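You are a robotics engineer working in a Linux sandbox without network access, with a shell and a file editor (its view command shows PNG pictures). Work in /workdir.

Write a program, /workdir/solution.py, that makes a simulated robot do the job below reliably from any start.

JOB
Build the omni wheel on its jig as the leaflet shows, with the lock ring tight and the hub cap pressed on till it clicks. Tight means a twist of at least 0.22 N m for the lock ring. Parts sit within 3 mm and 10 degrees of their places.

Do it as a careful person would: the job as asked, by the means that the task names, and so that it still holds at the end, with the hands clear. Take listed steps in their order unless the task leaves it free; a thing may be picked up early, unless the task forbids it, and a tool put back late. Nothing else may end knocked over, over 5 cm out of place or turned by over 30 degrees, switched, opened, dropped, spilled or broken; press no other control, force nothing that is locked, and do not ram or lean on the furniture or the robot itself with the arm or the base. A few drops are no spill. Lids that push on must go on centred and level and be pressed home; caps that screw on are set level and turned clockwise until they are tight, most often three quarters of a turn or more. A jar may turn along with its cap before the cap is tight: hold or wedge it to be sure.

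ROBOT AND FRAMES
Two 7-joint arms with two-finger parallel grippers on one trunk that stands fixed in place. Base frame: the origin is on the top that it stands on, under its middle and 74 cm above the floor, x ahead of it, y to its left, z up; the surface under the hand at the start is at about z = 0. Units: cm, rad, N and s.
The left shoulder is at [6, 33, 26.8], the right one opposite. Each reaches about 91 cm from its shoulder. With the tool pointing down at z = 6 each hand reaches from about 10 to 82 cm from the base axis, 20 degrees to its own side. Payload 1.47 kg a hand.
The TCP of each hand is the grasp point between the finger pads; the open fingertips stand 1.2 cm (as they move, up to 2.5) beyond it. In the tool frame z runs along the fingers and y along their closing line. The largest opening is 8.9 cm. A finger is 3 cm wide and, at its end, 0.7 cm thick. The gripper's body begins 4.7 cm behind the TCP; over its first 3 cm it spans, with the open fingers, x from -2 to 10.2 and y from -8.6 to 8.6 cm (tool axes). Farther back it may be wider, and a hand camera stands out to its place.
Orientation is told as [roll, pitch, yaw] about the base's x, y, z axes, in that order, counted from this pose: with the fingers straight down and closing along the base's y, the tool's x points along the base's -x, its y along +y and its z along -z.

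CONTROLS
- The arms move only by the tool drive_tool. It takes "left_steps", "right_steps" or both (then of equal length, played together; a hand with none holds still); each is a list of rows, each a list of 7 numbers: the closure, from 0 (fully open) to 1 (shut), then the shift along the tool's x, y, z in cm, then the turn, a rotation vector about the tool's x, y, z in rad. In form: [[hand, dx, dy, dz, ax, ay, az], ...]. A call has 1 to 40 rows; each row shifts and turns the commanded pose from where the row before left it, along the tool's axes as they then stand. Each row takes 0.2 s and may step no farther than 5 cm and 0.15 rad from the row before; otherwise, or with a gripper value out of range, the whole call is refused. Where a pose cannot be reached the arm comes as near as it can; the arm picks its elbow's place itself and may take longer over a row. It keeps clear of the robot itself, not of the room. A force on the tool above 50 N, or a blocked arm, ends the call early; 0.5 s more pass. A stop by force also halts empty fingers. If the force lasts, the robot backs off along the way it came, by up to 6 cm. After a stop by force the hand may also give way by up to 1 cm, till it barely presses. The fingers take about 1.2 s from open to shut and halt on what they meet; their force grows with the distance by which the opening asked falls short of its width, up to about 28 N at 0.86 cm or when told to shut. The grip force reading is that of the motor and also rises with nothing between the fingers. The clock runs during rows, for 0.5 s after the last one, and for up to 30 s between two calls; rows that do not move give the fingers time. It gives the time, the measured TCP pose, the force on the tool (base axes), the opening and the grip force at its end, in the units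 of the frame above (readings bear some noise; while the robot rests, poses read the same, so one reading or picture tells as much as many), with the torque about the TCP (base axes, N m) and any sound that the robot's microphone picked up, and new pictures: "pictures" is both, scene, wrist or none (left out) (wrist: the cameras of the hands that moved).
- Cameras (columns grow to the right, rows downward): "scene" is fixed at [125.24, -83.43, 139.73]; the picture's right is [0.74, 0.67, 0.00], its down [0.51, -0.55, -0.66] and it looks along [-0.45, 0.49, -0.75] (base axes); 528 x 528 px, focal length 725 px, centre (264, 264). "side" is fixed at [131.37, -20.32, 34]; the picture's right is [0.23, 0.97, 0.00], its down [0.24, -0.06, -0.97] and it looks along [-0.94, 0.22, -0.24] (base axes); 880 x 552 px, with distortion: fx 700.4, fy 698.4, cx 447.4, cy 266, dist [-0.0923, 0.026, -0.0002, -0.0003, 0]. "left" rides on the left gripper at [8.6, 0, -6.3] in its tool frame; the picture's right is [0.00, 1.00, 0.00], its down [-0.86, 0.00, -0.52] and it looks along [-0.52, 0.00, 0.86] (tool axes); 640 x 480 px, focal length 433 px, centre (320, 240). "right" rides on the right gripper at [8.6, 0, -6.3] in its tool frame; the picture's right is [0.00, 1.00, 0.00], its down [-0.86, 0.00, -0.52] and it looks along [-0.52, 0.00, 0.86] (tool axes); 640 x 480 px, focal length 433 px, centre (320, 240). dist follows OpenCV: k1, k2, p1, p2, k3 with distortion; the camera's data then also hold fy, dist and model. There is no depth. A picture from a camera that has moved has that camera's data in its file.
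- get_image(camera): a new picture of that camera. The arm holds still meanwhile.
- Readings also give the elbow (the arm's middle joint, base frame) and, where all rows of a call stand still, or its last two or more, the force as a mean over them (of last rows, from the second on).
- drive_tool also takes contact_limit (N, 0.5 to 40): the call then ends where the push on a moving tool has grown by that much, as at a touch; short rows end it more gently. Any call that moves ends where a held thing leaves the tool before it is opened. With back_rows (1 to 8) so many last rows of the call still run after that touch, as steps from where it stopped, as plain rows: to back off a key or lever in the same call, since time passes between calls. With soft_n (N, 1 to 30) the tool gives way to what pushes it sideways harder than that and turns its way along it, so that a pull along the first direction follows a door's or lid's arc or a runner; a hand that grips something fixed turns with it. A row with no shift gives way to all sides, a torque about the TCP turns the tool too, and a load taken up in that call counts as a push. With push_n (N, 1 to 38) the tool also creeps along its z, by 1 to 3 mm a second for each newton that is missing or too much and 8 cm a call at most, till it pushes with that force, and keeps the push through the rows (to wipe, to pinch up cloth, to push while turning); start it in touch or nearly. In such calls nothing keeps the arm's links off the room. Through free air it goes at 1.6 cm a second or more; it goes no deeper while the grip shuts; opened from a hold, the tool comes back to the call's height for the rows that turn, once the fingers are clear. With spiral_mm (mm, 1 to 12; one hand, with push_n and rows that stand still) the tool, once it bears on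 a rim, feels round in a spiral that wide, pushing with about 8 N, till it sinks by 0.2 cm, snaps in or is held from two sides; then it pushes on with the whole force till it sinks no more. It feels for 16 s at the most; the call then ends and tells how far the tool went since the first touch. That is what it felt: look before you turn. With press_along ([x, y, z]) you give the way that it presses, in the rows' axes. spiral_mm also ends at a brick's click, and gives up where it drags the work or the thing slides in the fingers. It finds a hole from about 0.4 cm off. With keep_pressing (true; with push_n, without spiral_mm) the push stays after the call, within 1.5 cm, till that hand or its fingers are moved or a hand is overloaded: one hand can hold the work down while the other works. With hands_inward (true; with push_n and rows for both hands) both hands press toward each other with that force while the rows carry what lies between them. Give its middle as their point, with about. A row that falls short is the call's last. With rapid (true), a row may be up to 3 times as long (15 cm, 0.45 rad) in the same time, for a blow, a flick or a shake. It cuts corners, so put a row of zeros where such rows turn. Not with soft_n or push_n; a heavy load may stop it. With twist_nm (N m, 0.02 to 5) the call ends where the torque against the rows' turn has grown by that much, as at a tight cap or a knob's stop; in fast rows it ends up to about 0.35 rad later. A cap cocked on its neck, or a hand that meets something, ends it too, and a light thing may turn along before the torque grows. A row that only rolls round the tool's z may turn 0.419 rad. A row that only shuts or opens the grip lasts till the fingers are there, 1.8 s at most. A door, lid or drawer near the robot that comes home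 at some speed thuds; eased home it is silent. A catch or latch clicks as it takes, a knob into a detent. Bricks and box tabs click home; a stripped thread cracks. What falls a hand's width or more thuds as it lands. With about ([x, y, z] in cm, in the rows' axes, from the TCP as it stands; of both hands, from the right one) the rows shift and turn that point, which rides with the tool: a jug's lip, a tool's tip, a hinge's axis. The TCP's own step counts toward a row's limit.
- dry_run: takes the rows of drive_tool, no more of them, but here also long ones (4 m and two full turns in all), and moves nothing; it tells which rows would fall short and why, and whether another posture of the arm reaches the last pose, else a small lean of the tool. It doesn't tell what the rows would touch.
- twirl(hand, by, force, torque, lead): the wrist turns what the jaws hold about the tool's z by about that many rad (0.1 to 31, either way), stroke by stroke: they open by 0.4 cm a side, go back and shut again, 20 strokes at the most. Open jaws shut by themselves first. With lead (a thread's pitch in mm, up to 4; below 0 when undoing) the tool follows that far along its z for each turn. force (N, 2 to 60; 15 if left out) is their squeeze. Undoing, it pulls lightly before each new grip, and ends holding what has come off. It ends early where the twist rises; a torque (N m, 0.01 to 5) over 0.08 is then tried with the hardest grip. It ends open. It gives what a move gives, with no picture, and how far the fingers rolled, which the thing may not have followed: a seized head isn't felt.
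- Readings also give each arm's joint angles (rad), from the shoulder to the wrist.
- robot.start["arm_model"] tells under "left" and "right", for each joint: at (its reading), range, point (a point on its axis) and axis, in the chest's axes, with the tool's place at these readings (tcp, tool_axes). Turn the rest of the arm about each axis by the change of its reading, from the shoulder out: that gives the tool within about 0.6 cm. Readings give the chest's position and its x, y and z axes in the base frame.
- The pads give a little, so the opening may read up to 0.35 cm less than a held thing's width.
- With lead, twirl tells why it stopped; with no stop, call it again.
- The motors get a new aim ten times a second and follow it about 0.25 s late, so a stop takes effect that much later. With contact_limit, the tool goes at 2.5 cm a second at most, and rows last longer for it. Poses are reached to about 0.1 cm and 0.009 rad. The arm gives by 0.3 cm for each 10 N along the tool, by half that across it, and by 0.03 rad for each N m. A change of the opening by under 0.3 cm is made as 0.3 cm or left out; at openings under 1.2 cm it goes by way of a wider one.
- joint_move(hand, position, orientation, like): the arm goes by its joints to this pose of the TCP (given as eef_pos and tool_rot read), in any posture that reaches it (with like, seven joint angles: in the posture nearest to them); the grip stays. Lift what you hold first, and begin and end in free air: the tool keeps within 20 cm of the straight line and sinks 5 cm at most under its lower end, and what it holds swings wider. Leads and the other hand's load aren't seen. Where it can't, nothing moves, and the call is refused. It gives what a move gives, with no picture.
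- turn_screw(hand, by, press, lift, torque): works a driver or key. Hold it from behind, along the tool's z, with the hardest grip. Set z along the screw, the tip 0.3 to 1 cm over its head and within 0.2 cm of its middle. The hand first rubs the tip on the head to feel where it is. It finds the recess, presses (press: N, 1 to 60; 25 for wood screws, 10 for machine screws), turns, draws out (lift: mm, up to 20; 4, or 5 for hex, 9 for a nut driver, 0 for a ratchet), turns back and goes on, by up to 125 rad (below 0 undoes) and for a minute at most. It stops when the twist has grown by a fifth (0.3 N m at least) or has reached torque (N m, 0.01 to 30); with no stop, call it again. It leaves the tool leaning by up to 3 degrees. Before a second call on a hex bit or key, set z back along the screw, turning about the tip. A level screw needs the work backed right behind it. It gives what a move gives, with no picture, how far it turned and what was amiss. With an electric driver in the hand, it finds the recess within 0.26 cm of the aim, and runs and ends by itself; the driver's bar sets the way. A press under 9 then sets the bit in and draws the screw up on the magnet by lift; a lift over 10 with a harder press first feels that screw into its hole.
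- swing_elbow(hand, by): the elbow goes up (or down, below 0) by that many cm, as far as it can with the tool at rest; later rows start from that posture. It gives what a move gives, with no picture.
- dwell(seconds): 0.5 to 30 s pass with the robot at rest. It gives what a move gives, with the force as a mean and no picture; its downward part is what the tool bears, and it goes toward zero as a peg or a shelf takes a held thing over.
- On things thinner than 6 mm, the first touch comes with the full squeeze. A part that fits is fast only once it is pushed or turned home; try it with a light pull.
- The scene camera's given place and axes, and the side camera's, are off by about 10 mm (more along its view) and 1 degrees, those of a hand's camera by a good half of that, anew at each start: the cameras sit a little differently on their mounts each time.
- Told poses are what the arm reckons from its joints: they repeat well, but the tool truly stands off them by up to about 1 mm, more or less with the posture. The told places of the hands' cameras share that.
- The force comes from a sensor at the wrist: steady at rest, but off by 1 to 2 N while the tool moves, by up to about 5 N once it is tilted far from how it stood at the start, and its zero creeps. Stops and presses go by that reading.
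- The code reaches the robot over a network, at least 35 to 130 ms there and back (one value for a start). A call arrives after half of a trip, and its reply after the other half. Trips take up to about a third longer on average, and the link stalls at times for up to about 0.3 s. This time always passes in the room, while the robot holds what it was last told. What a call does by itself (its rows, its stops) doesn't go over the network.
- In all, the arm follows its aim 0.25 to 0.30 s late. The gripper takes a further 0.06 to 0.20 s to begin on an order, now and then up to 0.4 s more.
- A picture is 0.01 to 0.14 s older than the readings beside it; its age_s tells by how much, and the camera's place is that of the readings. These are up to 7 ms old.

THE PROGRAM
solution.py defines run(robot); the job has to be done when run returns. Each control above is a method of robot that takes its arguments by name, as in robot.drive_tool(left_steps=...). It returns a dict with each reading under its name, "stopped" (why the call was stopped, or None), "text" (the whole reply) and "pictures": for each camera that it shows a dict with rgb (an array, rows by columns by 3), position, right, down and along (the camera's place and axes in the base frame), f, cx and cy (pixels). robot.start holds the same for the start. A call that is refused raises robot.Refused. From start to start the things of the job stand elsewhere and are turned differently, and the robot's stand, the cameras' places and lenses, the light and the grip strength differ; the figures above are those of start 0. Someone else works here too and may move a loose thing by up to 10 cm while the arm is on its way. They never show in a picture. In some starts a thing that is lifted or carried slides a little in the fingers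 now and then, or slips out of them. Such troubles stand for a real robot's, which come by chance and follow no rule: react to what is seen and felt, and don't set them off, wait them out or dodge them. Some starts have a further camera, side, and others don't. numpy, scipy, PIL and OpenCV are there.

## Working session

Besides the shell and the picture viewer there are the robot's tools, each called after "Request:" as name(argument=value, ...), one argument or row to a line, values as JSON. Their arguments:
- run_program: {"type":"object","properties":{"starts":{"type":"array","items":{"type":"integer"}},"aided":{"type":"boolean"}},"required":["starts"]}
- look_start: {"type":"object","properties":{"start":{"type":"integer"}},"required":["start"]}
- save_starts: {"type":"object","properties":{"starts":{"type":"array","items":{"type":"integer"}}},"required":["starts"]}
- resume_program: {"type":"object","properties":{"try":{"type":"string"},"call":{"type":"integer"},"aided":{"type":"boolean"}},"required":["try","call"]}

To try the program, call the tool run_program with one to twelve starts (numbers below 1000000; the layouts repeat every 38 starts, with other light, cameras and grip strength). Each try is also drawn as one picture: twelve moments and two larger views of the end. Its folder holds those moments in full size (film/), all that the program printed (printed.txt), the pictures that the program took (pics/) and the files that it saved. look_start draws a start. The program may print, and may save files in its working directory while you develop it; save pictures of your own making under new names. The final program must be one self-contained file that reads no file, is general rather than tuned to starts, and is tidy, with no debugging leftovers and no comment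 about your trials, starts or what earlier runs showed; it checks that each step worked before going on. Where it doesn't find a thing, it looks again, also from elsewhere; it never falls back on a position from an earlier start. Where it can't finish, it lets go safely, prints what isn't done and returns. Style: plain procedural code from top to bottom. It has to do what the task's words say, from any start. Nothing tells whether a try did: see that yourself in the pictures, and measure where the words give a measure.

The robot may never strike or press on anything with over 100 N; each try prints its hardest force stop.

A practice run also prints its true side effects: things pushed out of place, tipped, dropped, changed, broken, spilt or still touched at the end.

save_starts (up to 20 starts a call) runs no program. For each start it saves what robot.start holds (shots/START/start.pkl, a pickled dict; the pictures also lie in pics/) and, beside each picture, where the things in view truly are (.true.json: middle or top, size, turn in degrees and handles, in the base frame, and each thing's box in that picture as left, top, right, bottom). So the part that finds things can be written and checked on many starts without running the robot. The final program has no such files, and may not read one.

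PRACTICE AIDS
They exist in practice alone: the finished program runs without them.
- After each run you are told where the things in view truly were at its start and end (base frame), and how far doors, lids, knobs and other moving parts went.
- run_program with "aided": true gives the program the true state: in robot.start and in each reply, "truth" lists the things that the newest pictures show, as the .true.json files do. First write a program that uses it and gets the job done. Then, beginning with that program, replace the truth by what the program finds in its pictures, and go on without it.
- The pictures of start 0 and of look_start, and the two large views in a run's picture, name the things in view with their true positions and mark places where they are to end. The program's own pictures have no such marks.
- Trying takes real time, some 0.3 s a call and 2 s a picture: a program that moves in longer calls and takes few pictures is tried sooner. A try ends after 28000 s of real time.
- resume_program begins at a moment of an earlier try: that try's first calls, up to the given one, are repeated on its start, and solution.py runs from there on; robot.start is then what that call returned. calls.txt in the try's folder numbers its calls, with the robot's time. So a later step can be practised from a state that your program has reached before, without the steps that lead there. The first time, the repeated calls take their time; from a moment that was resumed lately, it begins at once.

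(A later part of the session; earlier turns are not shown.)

```bash
cd /workdir && cat src/d_arms.py src/e_moves.py
```

```text
# ---------------------------------------------------------------- the arms and what they must keep clear of

SIDE = {"left": -1.0, "right": 1.0}  # the left arm is the mirror image of the right one
OTHER = {"left": "right", "right": "left"}
SHOULDER = np.array([6.0, -33.0, 26.8])
UPPER, FORE, WRIST = np.array([5.25, 0, 29.3]), np.array([-7.75, 0, 34.25]), np.array([-7.6, 0, 24.68])
LIMITS = np.array([(-3.05, -2.02, -3.05, -0.05, -3.05, -1.65, -3.05), (3.05, 2.05, 3.05, 3.15, 3.05, 3.1, 3.05)]).T
FLIP = np.diag([-1.0, -1.0, 1.0])
OPEN = 8.88
FLIGHT = HUB_HIGH + 0.7  # on their way, the arms and their loads stay above this height
EYE = frame((8.6, 0, -6.3), spin(1, -0.543) @ spin(2, np.pi / 2))

# (link, from, to, radius); links 0-3 count from the shoulder, 4-5 from the elbow, 6 from the wrist, 7 from the TCP
LINKS = [(0, (0, 0, -23), (0, 0, -12), 5.2), (0, (-7, 0, -23), (-7, 0, -23), 3.2),
         (1, (0, 0, -8), (0, 0, 0), 5.2), (1, (0, 4, 0), (0, 4, 0), 5.2),
         (2, (0, 8, 0), (0, 7, 13), 5.2), (2, (0, 2, 14), (0, 0, 19), 5.0),
         (3, (1, 0, 23), (5.25, 0, 29.3), 5.0), (3, (5.25, 3, 29.3), (5.25, -4, 29.3), 5.0),
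         (4, (0, -7, 0), (-7.75, -6, 10), 4.8), (4, (-7.75, -2, 11), (-7.75, 0, 17), 4.6),
         (5, (-7.75, 0, 20), (-7.75, -6.5, 25), 4.2), (5, (-7.75, -7, 26), (-7.75, -6.5, 34.25), 4.2),
         (5, (-7.75, 0, 34.25), (-7.75, 0, 34.25), 4.4),
         (6, (0, 3, 0), (-4, 1, 0), 4.4), (6, (-7.6, 0, -1), (-7.6, 0, 9), 4.3),
         (7, (0, 0, -12), (0, 0, -12), 4.4), (7, (0, -2.5, -8.3), (0, 2.5, -8.3), 3.6),
         (7, (-4.6, 0, -12), (-4.6, 0, -12), 2.9), (7, (5.5, 0, -11.5), (9.4, 0, -7.5), 2.2)]
MAST = [((0, 0, 1), (0, 0, 5), 5.0), ((-9, 0, 11), (5, 0, 10), 3.5), ((-1, 0, 10), (-16.5, 0, 70), 2.8),
        ((-16.5, 0, 73), (-9, 0, 80), 6.5)]

NOW = {}  # the robot, its last reading, and for each hand its closure and what it holds
ROOM = {}  # name: faces of a convex obstacle, as rows of outward normal and offset


def beads(start, end, radius):
    """A row of balls (x, y, z, radius) that stands in for a capsule."""
    number = int(np.ceil(np.linalg.norm(np.subtract(end, start)) / radius)) + 1
    return np.c_[np.linspace(start, end, number), np.full(number, radius)]


ARM_BALLS = np.vstack([beads(*link[1:]) for link in LINKS])
ARM_LINK = np.concatenate([np.full(len(beads(*link[1:])), link[0]) for link in LINKS])
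MAST_BALLS = np.vstack([beads(*part) for part in MAST])


def mirror(hand):
    return np.diag([1.0, SIDE[hand], 1.0])


def chain(q):
    """Axes and origins of the right arm's links for rows of joint angles; the last of them is the tool."""
    axes = [np.broadcast_to(np.eye(3), (len(q), 3, 3))]
    for joint in range(7):
        axes.append(axes[-1] @ spin(1 if joint % 2 else 2, q[:, joint]))
    axes[7] = axes[7] @ FLIP
    shoulder = np.broadcast_to(SHOULDER, (len(q), 3))
    elbow = shoulder + axes[3] @ UPPER
    wrist = elbow + axes[4] @ FORE
    return np.stack(axes, 1), np.stack([shoulder] * 4 + [elbow] * 2 + [wrist, wrist + axes[6] @ WRIST], 1)


def tool_at(hand, q):
    axes, origins = chain(np.array([q]))
    return frame(mirror(hand) @ origins[0, 7], mirror(hand) @ axes[0, 7] @ mirror(hand))


def arm_balls(hand, q, extra=np.zeros((0, 4))):
    """The arm's balls for rows of joint angles; extra balls ride with the tool."""
    axes, origins = chain(np.atleast_2d(q))
    balls = np.vstack([ARM_BALLS, extra * [1, SIDE[hand], 1, 1]])
    link = np.r_[ARM_LINK, np.full(len(extra), 7)]
    centres = (np.einsum("nbij,bj->nbi", axes[:, link], balls[:, :3]) + origins[:, link]) @ mirror(hand)
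    return centres, balls[:, 3], link


def solve(hand, pose, rolls):
    """Joint angles that reach the pose, nan where none do; rolls are turns of the last joint off its plainest angle."""
    r7 = mirror(hand) @ pose[:3, :3] @ mirror(hand) @ FLIP
    reach = mirror(hand) @ pose[:3, 3] - SHOULDER
    seen = reach @ r7
    q7 = np.tile(wrap(rolls - np.arctan2(-seen[1], -seen[0])), 4)
    swing, lean = np.repeat([1, 1, -1, -1], len(rolls)), np.repeat([1, -1, 1, -1], len(rolls))
    r6 = r7 @ spin(2, -q7)
    line = reach - r6 @ WRIST
    far = np.linalg.norm(line, axis=1)
    line /= far[:, None]
    with np.errstate(invalid="ignore", divide="ignore"):
        bend = np.arccos((far ** 2 - UPPER @ UPPER - FORE @ FORE) / (2 * np.linalg.norm(UPPER) * np.linalg.norm(FORE)))
        q4 = bend + np.arctan2(UPPER[0], UPPER[2]) - np.arctan2(FORE[0], FORE[2])
        flat = UPPER + spin(1, q4) @ FORE
        slant = np.arctan2(flat[:, 0], flat[:, 2])
        skew = (line * r6[:, :, 1]).sum(1)
        across = (r6[:, :, 1] - skew[:, None] * line) / np.sqrt(1 - skew ** 2)[:, None]
        part = -skew / np.sqrt(1 - skew ** 2) / np.tan(q4 - slant)
        below = part[:, None] * across + (swing * np.sqrt(1 - part ** 2))[:, None] * np.cross(line, across)
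    r3 = np.stack([below, np.cross(line, below), line], 2) @ spin(1, -slant)
    q2 = lean * np.arccos(np.clip(r3[:, 2, 2], -1, 1))
    q1 = np.arctan2(lean * r3[:, 1, 2], lean * r3[:, 0, 2])
    q3 = np.arctan2(lean * r3[:, 2, 1], -lean * r3[:, 2, 0])
    rest = np.swapaxes(r3 @ spin(1, q4), 1, 2) @ r6
    q5, q6 = np.arctan2(-rest[:, 0, 1], rest[:, 1, 1]), np.arctan2(-rest[:, 2, 0], rest[:, 2, 2])
    return np.c_[q1, q2, q3, q4, q5, q6, q7]


def prism(pose, points, grow=0.0):
    """Faces of the upright prism round these points of a thing."""
    points = apply(pose, points)
    normals = np.vstack([spin(2, heading(pose) + np.arange(12) * np.pi / 6)[:, :, 0], (0, 0, 1)])
    return np.c_[normals, (points @ normals.T).max(0) + grow * (1 - normals[:, 2])]


def gap_to(faces, centres, radii):
    return ((centres @ faces[:, :3].T - faces[:, 3]).max(-1) - radii).min(-1)


def gap_between(centres, radii, balls):
    far = cdist(centres.reshape(-1, 3), balls[:, :3]) - balls[:, 3]
    return (far.min(1).reshape(centres.shape[:2]) - radii).min(1)


def joints(hand):
    return np.array(NOW["reading"][hand + "_joint angles"], float)


def standing(hand, q=None, links=7):
    centres, radii, link = arm_balls(hand, joints(hand) if q is None else q)
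    return np.c_[centres[0], radii][link <= links]


def hand_balls(width, load=None):
    """Balls for the fingers at this opening and for a load, given as (kind, pose in the tool's frame)."""
    tip = tip_reach(width)
    balls = [(x, s * (width / 2 + r - 0.1), tip - back, r) for x in (-1.1, 0, 1.1) for s in (-1, 1)
             for back, r in ((0.45, 0.45), (1.4, 0.55), (2.8, 0.8))]
    balls += [(0, s * (width / 2 + out), tip - back, r) for s in (-1, 1)
              for out, back, r in ((1.3, 4.6, 1.5), (2.4, 6.4, 1.8))]
    if load:
        corners = apply(load[1], corners_of(load[0]))
        ways = Rotation.random(20, random_state=0).apply((0, 0, 1))
        balls += [(*corner, 0.3) for corner in corners[np.unique((corners @ ways.T).argmax(0))]]
    return np.array(balls)


def leeway(hand, q, extra, ignore=(), floor=0.0, other_links=7):
    """By how much each row of joint angles clears the room and the robot, beyond the margins that are due."""
    centres, radii, link = arm_balls(hand, q, extra)
    moving = link >= 2
    body, size = centres[:, moving], radii[moving]
    gaps = [(body[..., 2] - size).min(1) - floor, gap_between(body, size, MAST_BALLS) - 0.8,
            gap_between(body, size, standing(OTHER[hand], links=other_links)) - (2.6 if other_links else 2.4)]
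    gaps += [gap_to(faces, body, size) for name, faces in ROOM.items() if name not in ignore]
    for outer, inner in ((link >= 6, link <= 3), (link == 5, link <= 1)):
        far = np.linalg.norm(centres[:, outer, None] - centres[:, None, inner], axis=3)
        gaps.append((far - radii[outer, None] - radii[inner]).min((1, 2)) - 0.5)
    return np.min(gaps, 0)


def posture(hand, poses, extra, ignore=(), floor=0.0):
    """The most comfortable way to reach all these poses: (cost, joint angles for each), or (inf, None)."""
    rolls = np.r_[np.arange(-8, 9) * 0.02, np.arange(0.2, 2 * np.pi - 0.19, 0.06)]
    q = [solve(hand, poses[0], rolls)]
    for pose in poses[1:]:
        same = solve(hand, pose, rolls)
        twin = same.reshape(2, 2, -1, 7)[:, ::-1].reshape(-1, 7)  # the upper arm may pass through the upright
        q.append(np.where((np.abs(twin - q[-1]).sum(1) < np.abs(same - q[-1]).sum(1))[:, None], twin, same))
    q = np.stack(q, 1)
    inside = np.minimum(q - LIMITS[:, 0], LIMITS[:, 1] - q).min((1, 2))
    q = q[(inside > 0.06) & (np.abs(np.diff(q, axis=1)).max((1, 2), initial=0) < 1.2) & (q[..., 3].min(1) > 0.52)]
    if len(q) == 0:
        return np.inf, None
    inside = np.minimum(q - LIMITS[:, 0], LIMITS[:, 1] - q).min((1, 2))
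    cost = (np.abs(q[..., 2]).max(1) + 0.5 * np.abs(q[..., 4]).max(1) + 4 * np.maximum(0.35 - inside, 0)
            + 3 * np.maximum(0.8 - q[..., 3].min(1), 0) + 3 * np.maximum(0.4 - q[..., 5].min(1), 0)
            + 0.06 * np.abs(q[:, 0] - joints(hand)).sum(1))
    ranks = np.argsort(cost)[:60]
    best = (np.inf, None)
    for some in (ranks[:4], ranks[4::2]):
        if len(some) == 0 or best[0] < cost[ranks[0]] + 0.3:
            break
        rows = q[some].reshape(-1, 7)
        gap = leeway(hand, rows, extra, ignore, floor, 0).reshape(len(some), -1).min(1)
        wide = leeway(hand, rows, extra[:0], set(ROOM) - {"leaflet", "wall"}, -9, 0).reshape(len(some), -1).min(1)
        total = np.where(gap > 0, cost[some] + 0.5 * np.maximum(3 - wide, 0), np.inf)
        if total.min() < best[0]:
            best = (total.min(), q[some[total.argmin()]])
    return best


def route(hand, goal, extra):
    """Joint angles that lead from where the arm is to the goal, as well clear of the room and the robot as may be."""
    start = joints(hand)
    ends = np.array([start, goal])
    at_ends = leeway(hand, ends, extra, floor=FLIGHT)
    if at_ends[1] < -0.7:
        raise Blocked(f"there is no room for the {hand} arm")
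    weights = np.array([1, 1.2, 0.7, 0.8, 0.4, 0.4, 0.15])
    overhead = [np.r_[q[0], -0.45, 0, 1.1, 0, np.pi - 0.65, q[6]] for q in ends] + [goal]

    def spare(q, margin):
        needed = np.minimum((at_ends - 0.2 + 4 * cdist(q * weights, ends * weights)).min(1), margin)
        return leeway(hand, q, extra, floor=FLIGHT) - needed

    def free(a, b, margin):
        return spare(np.linspace(a, b, int(np.linalg.norm((b - a) * weights) / 0.025) + 2), margin).min() >= 0

    for spread, margin in ((0.15, 2.0), (0.35, 1.2), (0.7, min(0.3, at_ends.min() - 0.15))):
        if free(start, goal, margin):
            return [goal]
        nodes = start + DICE.uniform(-0.3, 1.3, (260, 1)).clip(0, 1) * (goal - start)
        nodes += DICE.normal(0, spread, nodes.shape) * DICE.uniform(0.3, 1, (260, 1))
        nodes[::3, 1], nodes[::3, 3] = DICE.uniform(-0.7, 0.7, 87), DICE.uniform(0.8, 2.3, 87)
        nodes[::3, 5] = np.pi - nodes[::3, 1] - nodes[::3, 3]
        nodes = nodes.clip(LIMITS[:, 0] + 0.1, LIMITS[:, 1] - 0.1)
        nodes = np.vstack([ends, nodes[spare(nodes, margin) > 0.5]])
        length = cdist(nodes * weights, nodes * weights) + 0.2
        good = set()
        for _ in range(200):
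            total, before = dijkstra(length, indices=1, return_predecessors=True)
            if not np.isfinite(total[0]):
                break
            path = [0]
            while path[-1] != 1:
                path.append(before[path[-1]])
            for a, b in zip(path, path[1:]):
                if (a, b) not in good and not free(nodes[a], nodes[b], margin):
                    length[a, b] = length[b, a] = 0
                    break
                good.add((a, b))
            else:
                return list(nodes[path[1:]])
        if all(free(a, b, margin) for a, b in zip([start] + overhead, overhead)):
            return overhead
    raise Blocked(f"no free way for the {hand} arm")
# ---------------------------------------------------------------- moving and looking

def order(control, **arguments):
    """Calls one of the robot's controls and keeps its readings; gives the reason if it was stopped."""
    try:
        reply = getattr(NOW["robot"], control)(**arguments)
    except NOW["robot"].Refused as refusal:
        raise Blocked(f"{control} was refused: {refusal}")
    NOW["reading"] = {**NOW["reading"], **reply}
    NOW["heard"] += str(reply.get("heard", ""))
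    if reply["stopped"] or control == "twirl" or "push_n" in arguments:
        for hand in HANDS:
            NOW[hand]["aim"] = tool(hand)
    if "left the tool" in str(reply["stopped"]):
        raise Trouble("it slipped out of the fingers")
    return reply["stopped"]


def tool(hand):
    reading = NOW["reading"]
    turn = Rotation.from_euler("xyz", reading[hand + "_tool_rot"]).as_matrix()
    return frame(reading[hand + "_eef_pos"], turn) @ DOWN


def opening(hand):
    return NOW["reading"][hand + "_grip_width"]


def roll(hand):
    """How far the tool is turned about its z from the middle of the last joint's range."""
    return SIDE[hand] * joints(hand)[6]


def rows_to(hand, start, goal, pace):
    move = between(start, goal)
    number = int(max(1, np.ceil(np.linalg.norm(move[:3]) / pace), np.ceil(np.linalg.norm(move[3:]) / 0.13)))
    steps = [Rotation.from_rotvec(-move[3:] * k / number).apply(move[:3] / number) for k in range(number)]
    return [[float(x) for x in (NOW[hand]["closure"], *step, *move[3:] / number)] for step in steps]


def drive(hand, rows, **options):
    for first in range(0, len(rows), 40):
        if order("drive_tool", **{hand + "_steps": rows[first:first + 40]}, **options):
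            break
    return NOW["reading"]["stopped"]


def glide(hand, goal, pace=2.5, **options):
    """Moves the tool in a straight line to this pose; tells whether it met something on the way."""
    for _ in range(2):
        start, NOW[hand]["aim"] = NOW[hand]["aim"], goal
        stopped = drive(hand, rows_to(hand, start, goal, pace), **options)
        if stopped and not options:
            raise Blocked(stopped)
        off = between(tool(hand), goal)
        if stopped or np.linalg.norm(off[:3]) < 0.25 and np.linalg.norm(off[3:]) < 0.025:
            return bool(stopped)
        NOW[hand]["aim"] = tool(hand)
    if np.linalg.norm(off[:3]) > 0.6:
        raise Blocked(f"the {hand} hand fell short")
    return False


def rise(hand, height):
    glide(hand, shift(z=height) @ NOW[hand]["aim"])


def set_jaws(hand, width):
    NOW[hand]["closure"] = float(np.clip(1 - width / OPEN, 0, 1))
    drive(hand, [[NOW[hand]["closure"]] + [0.0] * 6] * 2)


def hop(hand, q, stride):
    """Moves by the joints in legs no longer than the stride; a leg that the robot refuses is cut shorter."""
    start = joints(hand)
    for leg in np.linspace(start, q, int(np.abs(q - start)[:6].max() / stride) + 2 + 2 * (stride < 0.5))[1:]:
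        pose = tool_at(hand, leg)
        angles = Rotation.from_matrix((pose @ DOWN)[:3, :3]).as_euler("xyz")
        try:
            order("joint_move", hand=hand, position=pose[:3, 3].tolist(), orientation=angles.tolist(),
                  like=leg.tolist())
        except Blocked:
            if stride < 0.5:
                raise
            hop(hand, leg, 0.3)
        if NOW["reading"]["stopped"]:
            raise Blocked(NOW["reading"]["stopped"])
        NOW[hand]["aim"] = pose


def follow(hand, goal):
    for point in route(hand, goal, hand_balls(opening(hand), NOW[hand]["load"])):
        hop(hand, point, 0.9)


def folds(hand):
    """Postures with the arm drawn in and the tool pointing down."""
    q7 = 1.6 * np.sign(joints(hand)[6])
    return np.array([(q1, q2, 0, q4, 0, np.pi - q2 - q4, q7) for q1 in np.arange(-2.4, 2.41, 0.2)
                     for q2, q4 in ((-0.45, 1.1), (-0.45, 1.75), (-0.1, 2.0), (0.2, 1.8))])


def make_room(hand, postures):
    """Folds the other arm away unless it is well clear of these postures and the way there; gives the gap at them."""
    other = OTHER[hand]
    areas = [arm_balls(hand, q, hand_balls(OPEN))[:2] for q in (postures, np.linspace(joints(hand), postures[0], 8))]

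    def gaps(q):
        return np.array([gap_between(*area, standing(other, q)[ARM_LINK >= 2]).min() for area in areas])

    def room(q):
        there, on_the_way = gaps(q)
        return min(there, 7) + min(there, on_the_way, 14)

    if gaps(joints(other)).min() < 6:
        options = folds(other)[leeway(other, folds(other), hand_balls(OPEN), floor=12) > 1]
        merit = np.array([room(q) + 0.1 * min(apart(tool_at(other, q), tool_at(hand, postures[-1])), 70)
                          - 1.5 * np.abs(q - joints(other))[:6].sum() for q in options])
        for q in options[np.argsort(-merit)[:6]]:
            if room(q) > room(joints(other)) + 1:
                with contextlib.suppress(Blocked):
                    follow(other, q)
                    break
    return gaps(joints(other))[0]


def travel(hand, postures, width=None):
    """Goes to the first of these postures, with the other arm out of the way of them all.

    Given a width, the jaws narrow to it before setting out or widen to it on arrival.
    """
    NOW["busy"] = hand
    if width and width < opening(hand) - 0.15:
        set_jaws(hand, width)
    if make_room(hand, postures) < 3.5:  # this arm may itself be what hems the other one in
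        make_room(OTHER[hand], folds(OTHER[hand])[::4])
        make_room(hand, postures)
    follow(hand, postures[0])
    if width and abs(width - opening(hand)) > 0.15:
        set_jaws(hand, width)


def shot_of(reading, name):
    """A picture with its camera's data; "depth" tells how far off the robot itself is at each pixel."""
    picture = reading["pictures"][name]
    axes = Rotation.from_matrix(np.c_[picture["right"], picture["down"], picture["along"]]).as_matrix()
    shot = {"rgb": picture["rgb"], "camera": frame(picture["position"], axes), "name": name,
            "focal": np.array([picture["f"], picture.get("fy", picture["f"])]), "dist": picture.get("dist", (0, 0)),
            "centre": np.array([picture["cx"], picture["cy"]]) - 0.5,
            "depth": np.full(picture["rgb"].shape[:2], 255, np.uint8)}
    eye = camera(shot)
    balls = [MAST_BALLS, *(standing(hand, links=5 if hand == name else 7) for hand in HANDS)]
    balls = np.vstack(balls + [(*(SHOULDER * [1, SIDE[hand], 0]), 7.0) for hand in HANDS])
    ring = turned([(1.0, 0.0)], 16)
    for ball in balls[np.argsort(-distance(shot, balls[:, :3]))]:
        sight = ball[:3] - eye[:3, 3]
        if sight @ eye[:3, 2] > max(ball[3], 0.45 * np.linalg.norm(sight)):
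            facing = Rotation.align_vectors([sight], [(0, 0, 1)])[0]
            rim = project(shot, ball[:3] + facing.apply(ring * ball[3] * 1.1), eye)
            paint(shot["depth"], rim, int(distance(shot, ball[:3])) - 1)
    for hand in HANDS:
        for finger in finger_shapes(opening(hand)):
            corners = apply(tool(hand), finger)
            if ((corners - eye[:3, 3]) @ eye[:3, 2]).min() > 1:
                paint(shot["depth"], project(shot, corners, eye), 0)
    return shot


def look(name):
    if name in HANDS:
        order("dwell", seconds=0.5)
    order("get_image", camera=name)
    return shot_of(NOW["reading"], name)


def view(hand, point, far, yaws):
    """Points the hand's camera at a point, with the first of these turns of the tool that the arm can reach."""
    back = shift(*-apply(EYE, (0, 0, far)))
    for tilt in (0.0, 0.3, -0.3, 0.6, -0.6):
        for yaw in yaws:
            pose = shift(*point, yaw) @ DOWN @ leaning(tilt) @ back
            _, postures = posture(hand, [pose], hand_balls(OPEN), floor=FLIGHT + 1)
            if postures is not None:
                with contextlib.suppress(Blocked):
                    travel(hand, postures, OPEN)
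                    return look(hand)
    return None
```

```bash
cd /workdir && cat src/c_vision.py
```

```text
# ---------------------------------------------------------------- pictures

MOUNT = {name: np.zeros(6) for name in ("scene", "side", *HANDS)}  # how each camera sits off its told place
EDGE = {"red": 0.04, "green": 0.04, "blue": 0.04, "yellow": 0.04, "black": 0.04, "metal": 0.02}  # faintest that counts
NARROW, WIDE = (8, 5, 3, 2.5), (12, 8, 5, 3, 2.5)  # how many pixels a fit looks round for edges, step by step


def camera(shot):
    return shot["camera"] @ nudge(MOUNT[shot["name"]])


def project(shot, points, pose=None):
    """Pixels of points given in the base frame; what is out of the lens's reach lands far outside the picture."""
    pose = camera(shot) if pose is None else pose
    local = (points - pose[:3, 3]) @ pose[:3, :3]
    xy = local[..., :2] / np.maximum(local[..., 2:], 0.5)
    r2 = np.minimum((xy ** 2).sum(-1, keepdims=True), 1.5)
    return xy * (1 + shot["dist"][0] * r2 + shot["dist"][1] * r2 ** 2) * shot["focal"] + shot["centre"]


def distance(shot, points):
    return np.minimum(np.linalg.norm(points - shot["camera"][:3, 3], axis=-1), 254)


def sample(image, uv):
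    uv = np.clip(uv, -999, 9999).astype(np.float32)
    return cv2.remap(image, uv[..., 0], uv[..., 1], cv2.INTER_LINEAR, borderValue=0)


def paint(mask, uv, value=1.0):
    corners = np.round(np.clip(uv, -4000, 4000) * 8).astype(np.int32)
    cv2.fillConvexPoly(mask, cv2.convexHull(corners), value, shift=3)


def tint(shot, colour):
    """How much each pixel looks like this colour, judged against the light grey table."""
    if colour not in shot:
        rgb = shot["rgb"].astype(np.float32)
        some = rgb[::4, ::4].reshape(-1, 3) + 1
        pale = some[some.min(1) / some.max(1) >= np.percentile(some.min(1) / some.max(1), 40)]
        pale = pale[pale.sum(1) >= 0.6 * np.percentile(pale.sum(1), 90)]
        shot["smooth"] = cv2.GaussianBlur(rgb, (0, 0), 0.7) / np.median(pale, 0)
        r, g, b = np.moveaxis(shot["smooth"], 2, 0)
        grey = 0.3 * r + 0.5 * g + 0.2 * b
        shot["red"] = (r - np.maximum(g, b)) / (r + 0.15)
        shot["green"] = (g - np.maximum(r, b)) / (g + 0.15)
        shot["blue"] = (b - np.maximum(r, 0.8 * g)) / (b + 0.15)
        shot["yellow"] = (np.minimum(r, 1.2 * g) - b) / (np.minimum(r, 1.2 * g) + 0.15)
        shot["black"] = -np.log(grey + 0.25)
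        shot["metal"] = grey
    return shot[colour]


def outline(shot, kind, pose, screens=()):
    """Points on the part's visible edges (in its own frame) and the outward normals there (in the picture).

    Screens are convex things that hide what lies lower than their top.
    """
    eye = camera(shot)
    layered = kind in ("jig", "hub")
    tops, body = np.full(shot["depth"].shape, -9, np.float32), np.zeros_like(shot["depth"])
    for screen in sorted(screens, key=lambda screen: screen[:, 2].max()):
        paint(tops, project(shot, screen, eye), float(screen[:, 2].max()))
    nearest_first = SHAPES[kind][::1 if (eye[:3, 3] - pose[:3, 3]) @ pose[:3, 2] > 0 else -1]
    flat = [project(shot, apply(pose, piece), eye) for piece in nearest_first]
    if not layered:
        for uv in flat:
            paint(body, uv)
    points, normals = [], []
    for piece, uv in zip(nearest_first, flat):
        a = cv2.convexHull(uv.astype(np.float32), returnPoints=False).ravel()
        b = np.roll(a, -1)
        length = np.linalg.norm(uv[b] - uv[a], axis=1) + 1e-9
        ends = np.cumsum(length)
        at = np.arange(1.0, ends[-1], max(3.0, ends[-1] / 200))
        i = np.searchsorted(ends, at)
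        t = 1 - ((ends[i] - at) / length[i])[:, None]
        here = uv[a[i]] + t * (uv[b[i]] - uv[a[i]])
        out = ((uv[b] - uv[a]) / length[:, None])[i] @ [[0, -1], [1, 0]]
        out *= np.sign(((here - uv[a].mean(0)) * out).sum(1))[:, None]
        if len(at):
            across = here[:, None] + out[:, None] * np.array([-3, 0, 2, 3.5])[:, None]
            spots = piece[a[i]] + t * (piece[b[i]] - piece[a[i]])
            seen = sample(tops, across).max(1) < apply(pose, spots)[:, 2] + 0.1
            seen &= sample(shot["depth"], across).min(1) > distance(shot, apply(pose, spots))
            seen &= sample(body, across)[:, 0 if layered else 2:].max(1) == 0
            points.append(spots[seen])
            normals.append(out[seen])
        if layered:
            paint(body, uv)
    return np.vstack(points + [np.zeros((0, 3))]), np.vstack(normals + [np.zeros((0, 2))])


def edges(shot, kind, pose, span, screens=()):
    """For each outline point: where the picture's edge lies within span pixels of it, and whether there is one."""
    points, normals = outline(shot, kind, pose, screens)
    if len(points) == 0:
        return points, normals, np.zeros((0, 2)), np.zeros(0, bool)
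    here = project(shot, apply(pose, points))
    steps = np.arange(-span - 1, span + 1.1, 0.5)
    line = here[:, None] + normals[:, None] * steps[:, None]
    along = (normals @ [[0, 1], [-1, 0]])[:, None]
    image = tint(shot, COLOUR[kind])
    profile = sum(sample(image, line + k * along) for k in (-1, 0, 1)) / 3
    slope = profile[:, :-2] - profile[:, 2:]
    if kind in ("jig", "hub"):
        slope = np.abs(slope)
    slope[sample(shot["depth"], line[:, 1:-1]) < distance(shot, apply(pose, points))[:, None]] = 0
    peak = (slope[:, 1:-1] >= slope[:, :-2]) & (slope[:, 1:-1] >= slope[:, 2:])
    k = np.argmax(peak * slope[:, 1:-1] * np.exp(-(steps[2:-2] / span) ** 2), 1) + 1
    found = peak.any(1) & (slope[np.arange(len(k)), k] > EDGE[COLOUR[kind]])
    if COLOUR[kind] not in ("black", "metal"):
        found &= np.maximum.accumulate(profile, 1)[np.arange(len(k)), k] > 0.03
        profile = sum(sample(shot["smooth"], line + k * along) for k in (-1, 0, 1))
        slope = np.linalg.norm(profile[:, :-2] - profile[:, 2:], axis=2)
        k = np.argmax(slope[:, 1:-1] * np.exp(-((np.arange(1, slope.shape[1] - 1) - k[:, None]) / 5) ** 2), 1) + 1
    low, top, high = (slope[np.arange(len(k)), k + d] for d in (-1, 0, 1))
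    fine = np.clip((high - low) / np.maximum(2 * (2 * top - low - high), 1e-6), -0.5, 0.5)
    return points, normals, here + normals * (steps[k + 1] + 0.5 * fine)[:, None], found


def freedom(kind, shift_by=0.0, lift_by=0.0, tilt_by=0.0, turn_by=0.0):
    """Slack for a fit, without the turns that the part's shape doesn't show."""
    return [shift_by, shift_by, lift_by, tilt_by * (kind != "roller"), tilt_by, turn_by * (PERIOD[kind] > 0)]


def fit(shots, kind, pose, slack, screens=(), spans=NARROW, mount=False, about=None):
    """Lays the part's outline on the pictures' edges. Gives the pose and the share of the outline that agrees.

    slack is how far the pose may be off in each of six freedoms, told in its own frame or in the frame about.
    With mount, the way that the camera sits on its mount is fitted too.
    """
    name = shots[0]["name"]
    about = pose if about is None else about
    within = np.linalg.inv(about) @ pose
    scale = np.r_[slack, np.array([0.6, 0.6, 0.6, 0.02, 0.02, 0.02]) * mount]
    free = np.flatnonzero(scale)
    value, mounts = np.zeros(12), dict(MOUNT)
    for span in spans:
        seen = [edges(shot, kind, about @ nudge(value) @ within, span, screens) for shot in shots]
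        found = np.concatenate([s[3] for s in seen])
        if found.sum() < 12:
            return pose, 0.0

        def misses(v):
            at = about @ nudge(v) @ within
            eyes = [shot["camera"] @ nudge(mounts[shot["name"]] + v[6:]) for shot in shots]
            return np.concatenate([((project(shot, apply(at, p), eye) - target) * n).sum(1)
                                   for shot, eye, (p, n, target, _) in zip(shots, eyes, seen)])

        miss = misses(value)
        jacobian = np.stack([(misses(value + 1e-4 * np.eye(12)[i]) - miss) / 1e-4 for i in free], 1) * scale[free]
        step = np.zeros(len(free))
        for _ in range(6):
            weight = found / (1 + ((miss + jacobian @ step) / (0.25 * span)) ** 2)
            step = -np.linalg.solve(jacobian.T * weight @ jacobian + np.eye(len(free)),
                                    jacobian.T * weight @ miss + value[free] / scale[free])
        value[free] += step * scale[free]
        MOUNT[name] = mounts[name] + value[6:]
    tolerance = 2.0 if kind == "lock ring" else 1.2  # in pixels; the ring's rim is fluted
    return about @ nudge(value) @ within, float(np.mean(found & (np.abs(misses(value)) < tolerance)))


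def fit_round(shots, kind, pose, slack, screens, spans):
    """Like fit, but the hub, which is nearly round, is tried at several turns."""
    turns = np.arange(-3, 3) * SIXTH / 6 if kind == "hub" else [0.0]
    found = [fit(shots, kind, pose @ shift(yaw=turn), slack, screens, spans) for turn in turns]
    return max(found, key=lambda item: item[1])


def snap(shot, kind, pose, reach, turn, screens=()):
    """The pose within this reach and turn at which the part's outline covers the most edges."""
    image = cv2.GaussianBlur(tint(shot, COLOUR[kind]), (0, 0), 1.2)
    slopes = [cv2.Sobel(image, cv2.CV_32F, *d, scale=1 / 8) for d in ((1, 0), (0, 1))]
    steps = np.arange(-reach, reach + 1e-6, 0.1)
    moves = np.stack(np.meshgrid(steps, steps, [0.0]), -1).reshape(-1, 3)
    best = (-1.0, pose)
    for angle in np.arange(-turn, turn + 1e-6, 0.04):
        at = pose @ shift(yaw=angle)
        points, normals = (x[::2] for x in outline(shot, kind, at, screens))
        if len(points) < 10:
            continue
        uv = project(shot, apply(at, points) + moves[:, None])
        slope = -(sample(slopes[0], uv) * normals[:, 0] + sample(slopes[1], uv) * normals[:, 1])
        slope = np.abs(slope) if kind in ("jig", "hub") else slope
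        score = np.clip(slope / EDGE[COLOUR[kind]], 0, 1.5).mean(1)
        if score.max() > best[0]:
            best = (score.max(), shift(*moves[score.argmax()]) @ at)
    return best[1]


def glitter(grey, size):
    """Bare metal has the table's grey, and shows only by how the light changes over it."""
    grey = cv2.GaussianBlur(grey, (0, 0), 0.14 * size)
    return np.clip(cv2.morphologyEx(grey, cv2.MORPH_GRADIENT, np.ones((size, size))) / (grey + 0.3) / 0.12 - 0.7, 0, 1)


def near(marks, least, size):
    """The surroundings of those marks that are at least so many pixels wide."""
    return cv2.dilate(cv2.erode(marks.astype(np.float32), np.ones((least, least))), np.ones((size, size)))


def stain(shot, colour):
    """Which pixels are of this colour, from 0 to 1; "ink" is any colour or black."""
    key, hues = colour + " stain", ("red", "green", "blue", "yellow")
    if key not in shot:
        if colour == "ink":
            value = np.max([stain(shot, c) for c in (*hues, "black")], 0)
        elif colour == "black":
            value = np.minimum((0.5 - tint(shot, "metal")) / 0.12,
                               (0.3 - np.max([tint(shot, c) for c in hues], 0)) / 0.1)
        elif colour == "wood":
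            value = np.maximum(tint(shot, "yellow"), tint(shot, "green")) / 0.1 - 2
        else:
            value = (tint(shot, colour) - (0.45 if colour == "yellow" else 0.15)) / 0.1
        shot[key] = np.clip(value, 0, 1).astype(np.float32)
    return shot[key]


def visible(shot, points, screens=()):
    """1 for the points that are in the picture and neither behind the robot nor in line with a screen, else 0."""
    depth = shot["depth"].copy()
    eye = camera(shot)
    for screen in screens:
        if ((screen - eye[:3, 3]) @ eye[:3, 2]).max() > 1:
            paint(depth, project(shot, screen, eye), 0)
    return (sample(depth, project(shot, points, eye)) > distance(shot, points)).astype(np.float32)


def spot(shot, kind, middle, reach, screens=()):
    """Where on the table within reach of the middle the picture shows the part, as a list of (score, pose)."""
    corners, radius = corners_of(kind), radius_of(kind)
    cell = 0.2 + 0.03 * radius
    steps = np.arange(-reach - 12, reach + 12, cell)
    level = middle[2, 3] + {"jig": 0.8, "hub": 1.8, "roller": 0.0}.get(kind, 0.7 * corners[:, 2].max())
    ground = np.stack(np.meshgrid(steps + middle[0, 3], steps + middle[1, 3], [level]), -1)[:, :, 0]
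    uv = project(shot, ground)
    seen = visible(shot, ground, screens) * (camera(shot)[2, 3] > 0.3 * distance(shot, ground))
    if kind == "hub":
        grey = sample(tint(shot, "metal"), uv)
        ink = np.max([sample(stain(shot, c), uv) for c in ("red", "green", "blue", "yellow")] + [grey < 0.3], 0)
        marks = glitter(grey, 5) * (1 - near(ink, 3, 9)) * seen
        clutter = np.maximum(glitter(grey, 5) * seen, 0.3 * (1 - seen))
    else:
        marks = clutter = sample(stain(shot, COLOUR[kind]), uv) * seen
    half = int((max(radius, corners[:, 2].max()) + 3) / cell)
    slant = camera(shot)[:2, 2] / max(-camera(shot)[2, 2], 0.6)
    gap = 0.5 + 0.15 * np.ptp(corners[:, 2])
    best, turns = np.zeros(seen.shape), np.zeros(seen.shape)
    for yaw in np.arange(0, PERIOD[kind], 0.1) if radius > 5 else [0.0]:
        inside = np.zeros((2 * half + 1,) * 2, np.uint8)
        for piece in SHAPES[kind]:
            points = apply(shift(z=middle[2, 3] - level, yaw=yaw), piece)
            paint(inside, (points[:, :2] + points[:, 2:] * slant) / cell + half)
        far = cv2.distanceTransform(1 - inside, cv2.DIST_L2, 5) * cell
        outside = (far > gap) & (far < gap + 1.2)
        inside, outside = ((area / area.sum()).astype(np.float32) for area in (inside, outside))
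        part, part_seen = (cv2.filter2D(image, -1, inside) for image in (marks, seen))
        rim, rim_seen = (cv2.filter2D(image, -1, outside) for image in (clutter, seen))
        score = (part / np.maximum(part_seen, 0.6) - rim / np.maximum(rim_seen, 0.3)) * np.minimum(1, 2 * rim_seen)
        turns[score > best] = yaw
        best = np.maximum(best, score)
    best[np.hypot(*np.meshgrid(steps, steps)) > reach] = 0
    peaks = (best == cv2.dilate(best, np.ones((15, 15)))) & (best > 0.2)
    found = [(best[j, i], shift(*ground[j, i, :2], middle[2, 3], turns[j, i])) for j, i in np.argwhere(peaks)]
    return sorted(found, key=lambda item: -item[0])[:12]


def silhouette(shot, bodies):
    mask = np.zeros(shot["depth"].shape, np.float32)
    for body in bodies:
        if ((body - camera(shot)[:3, 3]) @ camera(shot)[:3, 2]).max() > 1:
            paint(mask, project(shot, body))
    return mask


def signs(shot, kind, alike, covers):
    """How much each pixel speaks for the part being there (1) or against it (-1).

    What is alike may be taken for the part, and what covers may hide it; neither speaks against it.
    """
    if kind == "hub":
        black = silhouette(shot, [apply(BUILT["jig"][1], SHAPES["jig"][-1])])
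        ink = np.max([stain(shot, "ink"), stain(shot, "wood"), black], 0)
        plain = 1 - near(ink, 9, 25)
        marks = np.maximum(glitter(tint(shot, "metal"), 13) * plain, near(black, 5, 1) * (1 - stain(shot, "black")))
        against = (1 - marks) * np.maximum(plain, near(np.maximum(stain(shot, "ink"), stain(shot, "wood")), 9, 9))
    else:
        marks = stain(shot, COLOUR[kind])
        against = (1 - marks) * (1 - silhouette(shot, covers))
    return (marks - against) * (1 - silhouette(shot, alike)) * (shot["depth"] == 255)


def hunt(shots, votes, kind, point, lean):
    """The pose near the point, leaning by about so much, at which the part lies best on its signs: (score, pose)."""
    inward = np.vstack([piece.mean(0) - piece for piece in SHAPES[kind]])
    inner = DICE.permutation(corners_of(kind) + 0.15 * inward / np.linalg.norm(inward, axis=1)[:, None])[:120]
    size = np.linalg.norm(inner, axis=1).max()

    def merit(points, blur):
        blurred = [cv2.GaussianBlur(vote, (0, 0), blur) for vote in votes]
        return sum(sample(vote, project(shot, points)) for shot, vote in zip(shots, blurred)).mean(1)

    reach = 0.55 * distance(shots[0], np.array(point))
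    cloud = DICE.uniform((-reach, -reach, 0), (reach, reach, 10), (32000, 1, 3)) + np.multiply(point, (1, 1, 0))
    cloud = cloud[np.argsort(-merit(cloud, 3))[:400 if "plate" in kind else 80], 0]
    tilts = Rotation.from_rotvec(DICE.normal(0, lean, (30000, 3)) * [1, 1, 0]).as_matrix()
    turns = tilts @ spin(2, DICE.uniform(0, np.pi, 30000))
    origins = DICE.choice(cloud, 30000) - np.einsum("nij,nj->ni", turns, DICE.choice(inner, 30000))
    for scatter in 0.8 ** np.arange(12):
        points = inner[:int(40 / scatter)] @ np.swapaxes(turns, 1, 2) + origins[:, None]
        score = merit(points, 1 + 6 * scatter) + np.minimum(points[..., 2].min(1) + scatter, 0)
        best = np.argsort(-score)[:int(30 + 400 * scatter)]
        found = (score[best[0]] / len(shots), frame(origins[best[0]], turns[best[0]]))
        some = np.resize(best, 4000)
        noise = DICE.normal(0, scatter, (4000, 6)) * (np.arange(4000) >= len(best))[:, None]
        origins = origins[some] + 0.4 * noise[:, :3]
        turns = Rotation.from_rotvec(0.6 * noise[:, 3:] / size).as_matrix() @ turns[some]
    return found


def polish(shots, kind, pose, screens):
    """Fits a rough pose in all freedoms, again and again from new attitudes. Gives the best pose and its share."""
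    middle = shift(*0.8 * middle_of(kind))
    best = (pose, 0.0)
    slack = freedom(kind, 0.7, 0.7, 0.3, 0.3)
    rounds = {"hub": (60, 20, 10), "hub cap": (20, 10, 0)}.get(kind, (0, 0, 10))
    for scatter in np.r_[0.0, np.repeat([2.0, 0.4, 0.12], rounds)]:
        about = (pose if scatter > 1 else best[0]) @ middle @ nudge(DICE.normal(0, 1, 6) * np.repeat([0.2, scatter], 3))
        found = fit(shots, kind, about @ np.linalg.inv(middle), slack, screens, WIDE, about=about)
        if found[1] > best[1] and lowest(kind, found[0]) > -0.5:
            best = found
    return best


def search(shots, kind, point, alike, covers):
    """The pose of a part that lies anyhow near the point (None if there is none), and how much of its outline shows."""
    votes = [signs(shot, kind, alike, covers) for shot in shots]
    leans, least = ((0.3,), 0.03) if "plate" in kind else ((0.2, 1.3), 0.15)
    rough = [hunt(shots, votes, kind, point, lean) for lean in leans]
    found = [polish(shots, kind, pose, covers) for score, pose in rough if score > max(least, 0.5 * rough[-1][0])]
    return max(found, key=lambda item: item[1], default=(None, 0.0))


def bore_shows(shots, cap):
    """Whether the pictures show the cap's dark bore at its open end rather than at its dome."""
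    votes = 0.0
    for shot in shots:
        facing = (cap[:3, 3] - camera(shot)[:3, 3]) @ cap[:3, 2] / distance(shot, cap[:3, 3])
        circles = np.array([apply(cap, turned([(r, 1.35 * (facing < 0))])) for r in (0.3, 1.05)])
        inner, outer = sample(tint(shot, "metal"), project(shot, circles)).mean(1)
        votes += facing * (0.75 - inner / (outer + 0.01))
    return votes > 0


def spot_leaflet(shot):
    """Where the picture shows the leaflet's print best, as (score, pose)."""
    eye = camera(shot)

    def grid(*axes):
        return np.stack(np.meshgrid(*axes), -1).reshape(-1, 3)

    def best_of(places, blur, count):
        turn, foot = spin(2, places[:, 2]), places * [1, 1, 0]
        middle = foot + turn @ apply(LEAFLET_FACE, (0, 15, 0))
        sight = eye[:3, 3] - middle
        facing = (sight * (turn @ LEAFLET_FACE[:3, 2])).sum(1) > 0.15 * np.linalg.norm(sight, axis=1)
        ahead = -sight @ eye[:3, 2] > 0.5 * np.linalg.norm(sight, axis=1)
        some = np.flatnonzero(facing & ahead)
        sums = np.zeros((2, 2, len(places)))
        for colour, marks in LEAFLET_PRINT.items():
            image = cv2.GaussianBlur(stain(shot, "ink" if colour == "blank" else colour), (0, 0), blur)
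            marks = apply(LEAFLET_FACE, np.c_[marks, np.zeros(len(marks))])
            for first in range(0, len(some), 20000):
                i = some[first:first + 20000]
                points = marks @ np.swapaxes(turn[i], 1, 2) + foot[i, None]
                clear = visible(shot, points)
                inked = sample(image, project(shot, points, eye)) * clear
                sums[int(colour == "blank")][:, i] += [inked.sum(1), clear.sum(1)]
        score = sums[0, 0] / (sums[0, 1] + 4) - (sums[1, 0] + 0.3) / (sums[1, 1] + 2)
        return score.max(), places[np.argsort(-score)[:count]]

    blur = 4.0 if shot["name"] in HANDS else 2.0
    anywhere = grid(np.arange(-20, 105, 1.5), np.arange(-90, 90, 1.5), np.arange(0, 2 * np.pi, 0.1))
    _, rough = best_of(anywhere, 1.6 * blur, 20)
    steps = grid(np.arange(-1.2, 1.3, 0.3), np.arange(-1.2, 1.3, 0.3), np.arange(-0.08, 0.09, 0.02))
    score, [(x, y, yaw)] = best_of((rough[:, None] + steps).reshape(-1, 3), blur, 1)
    return score, shift(x, y, 0, yaw)
```

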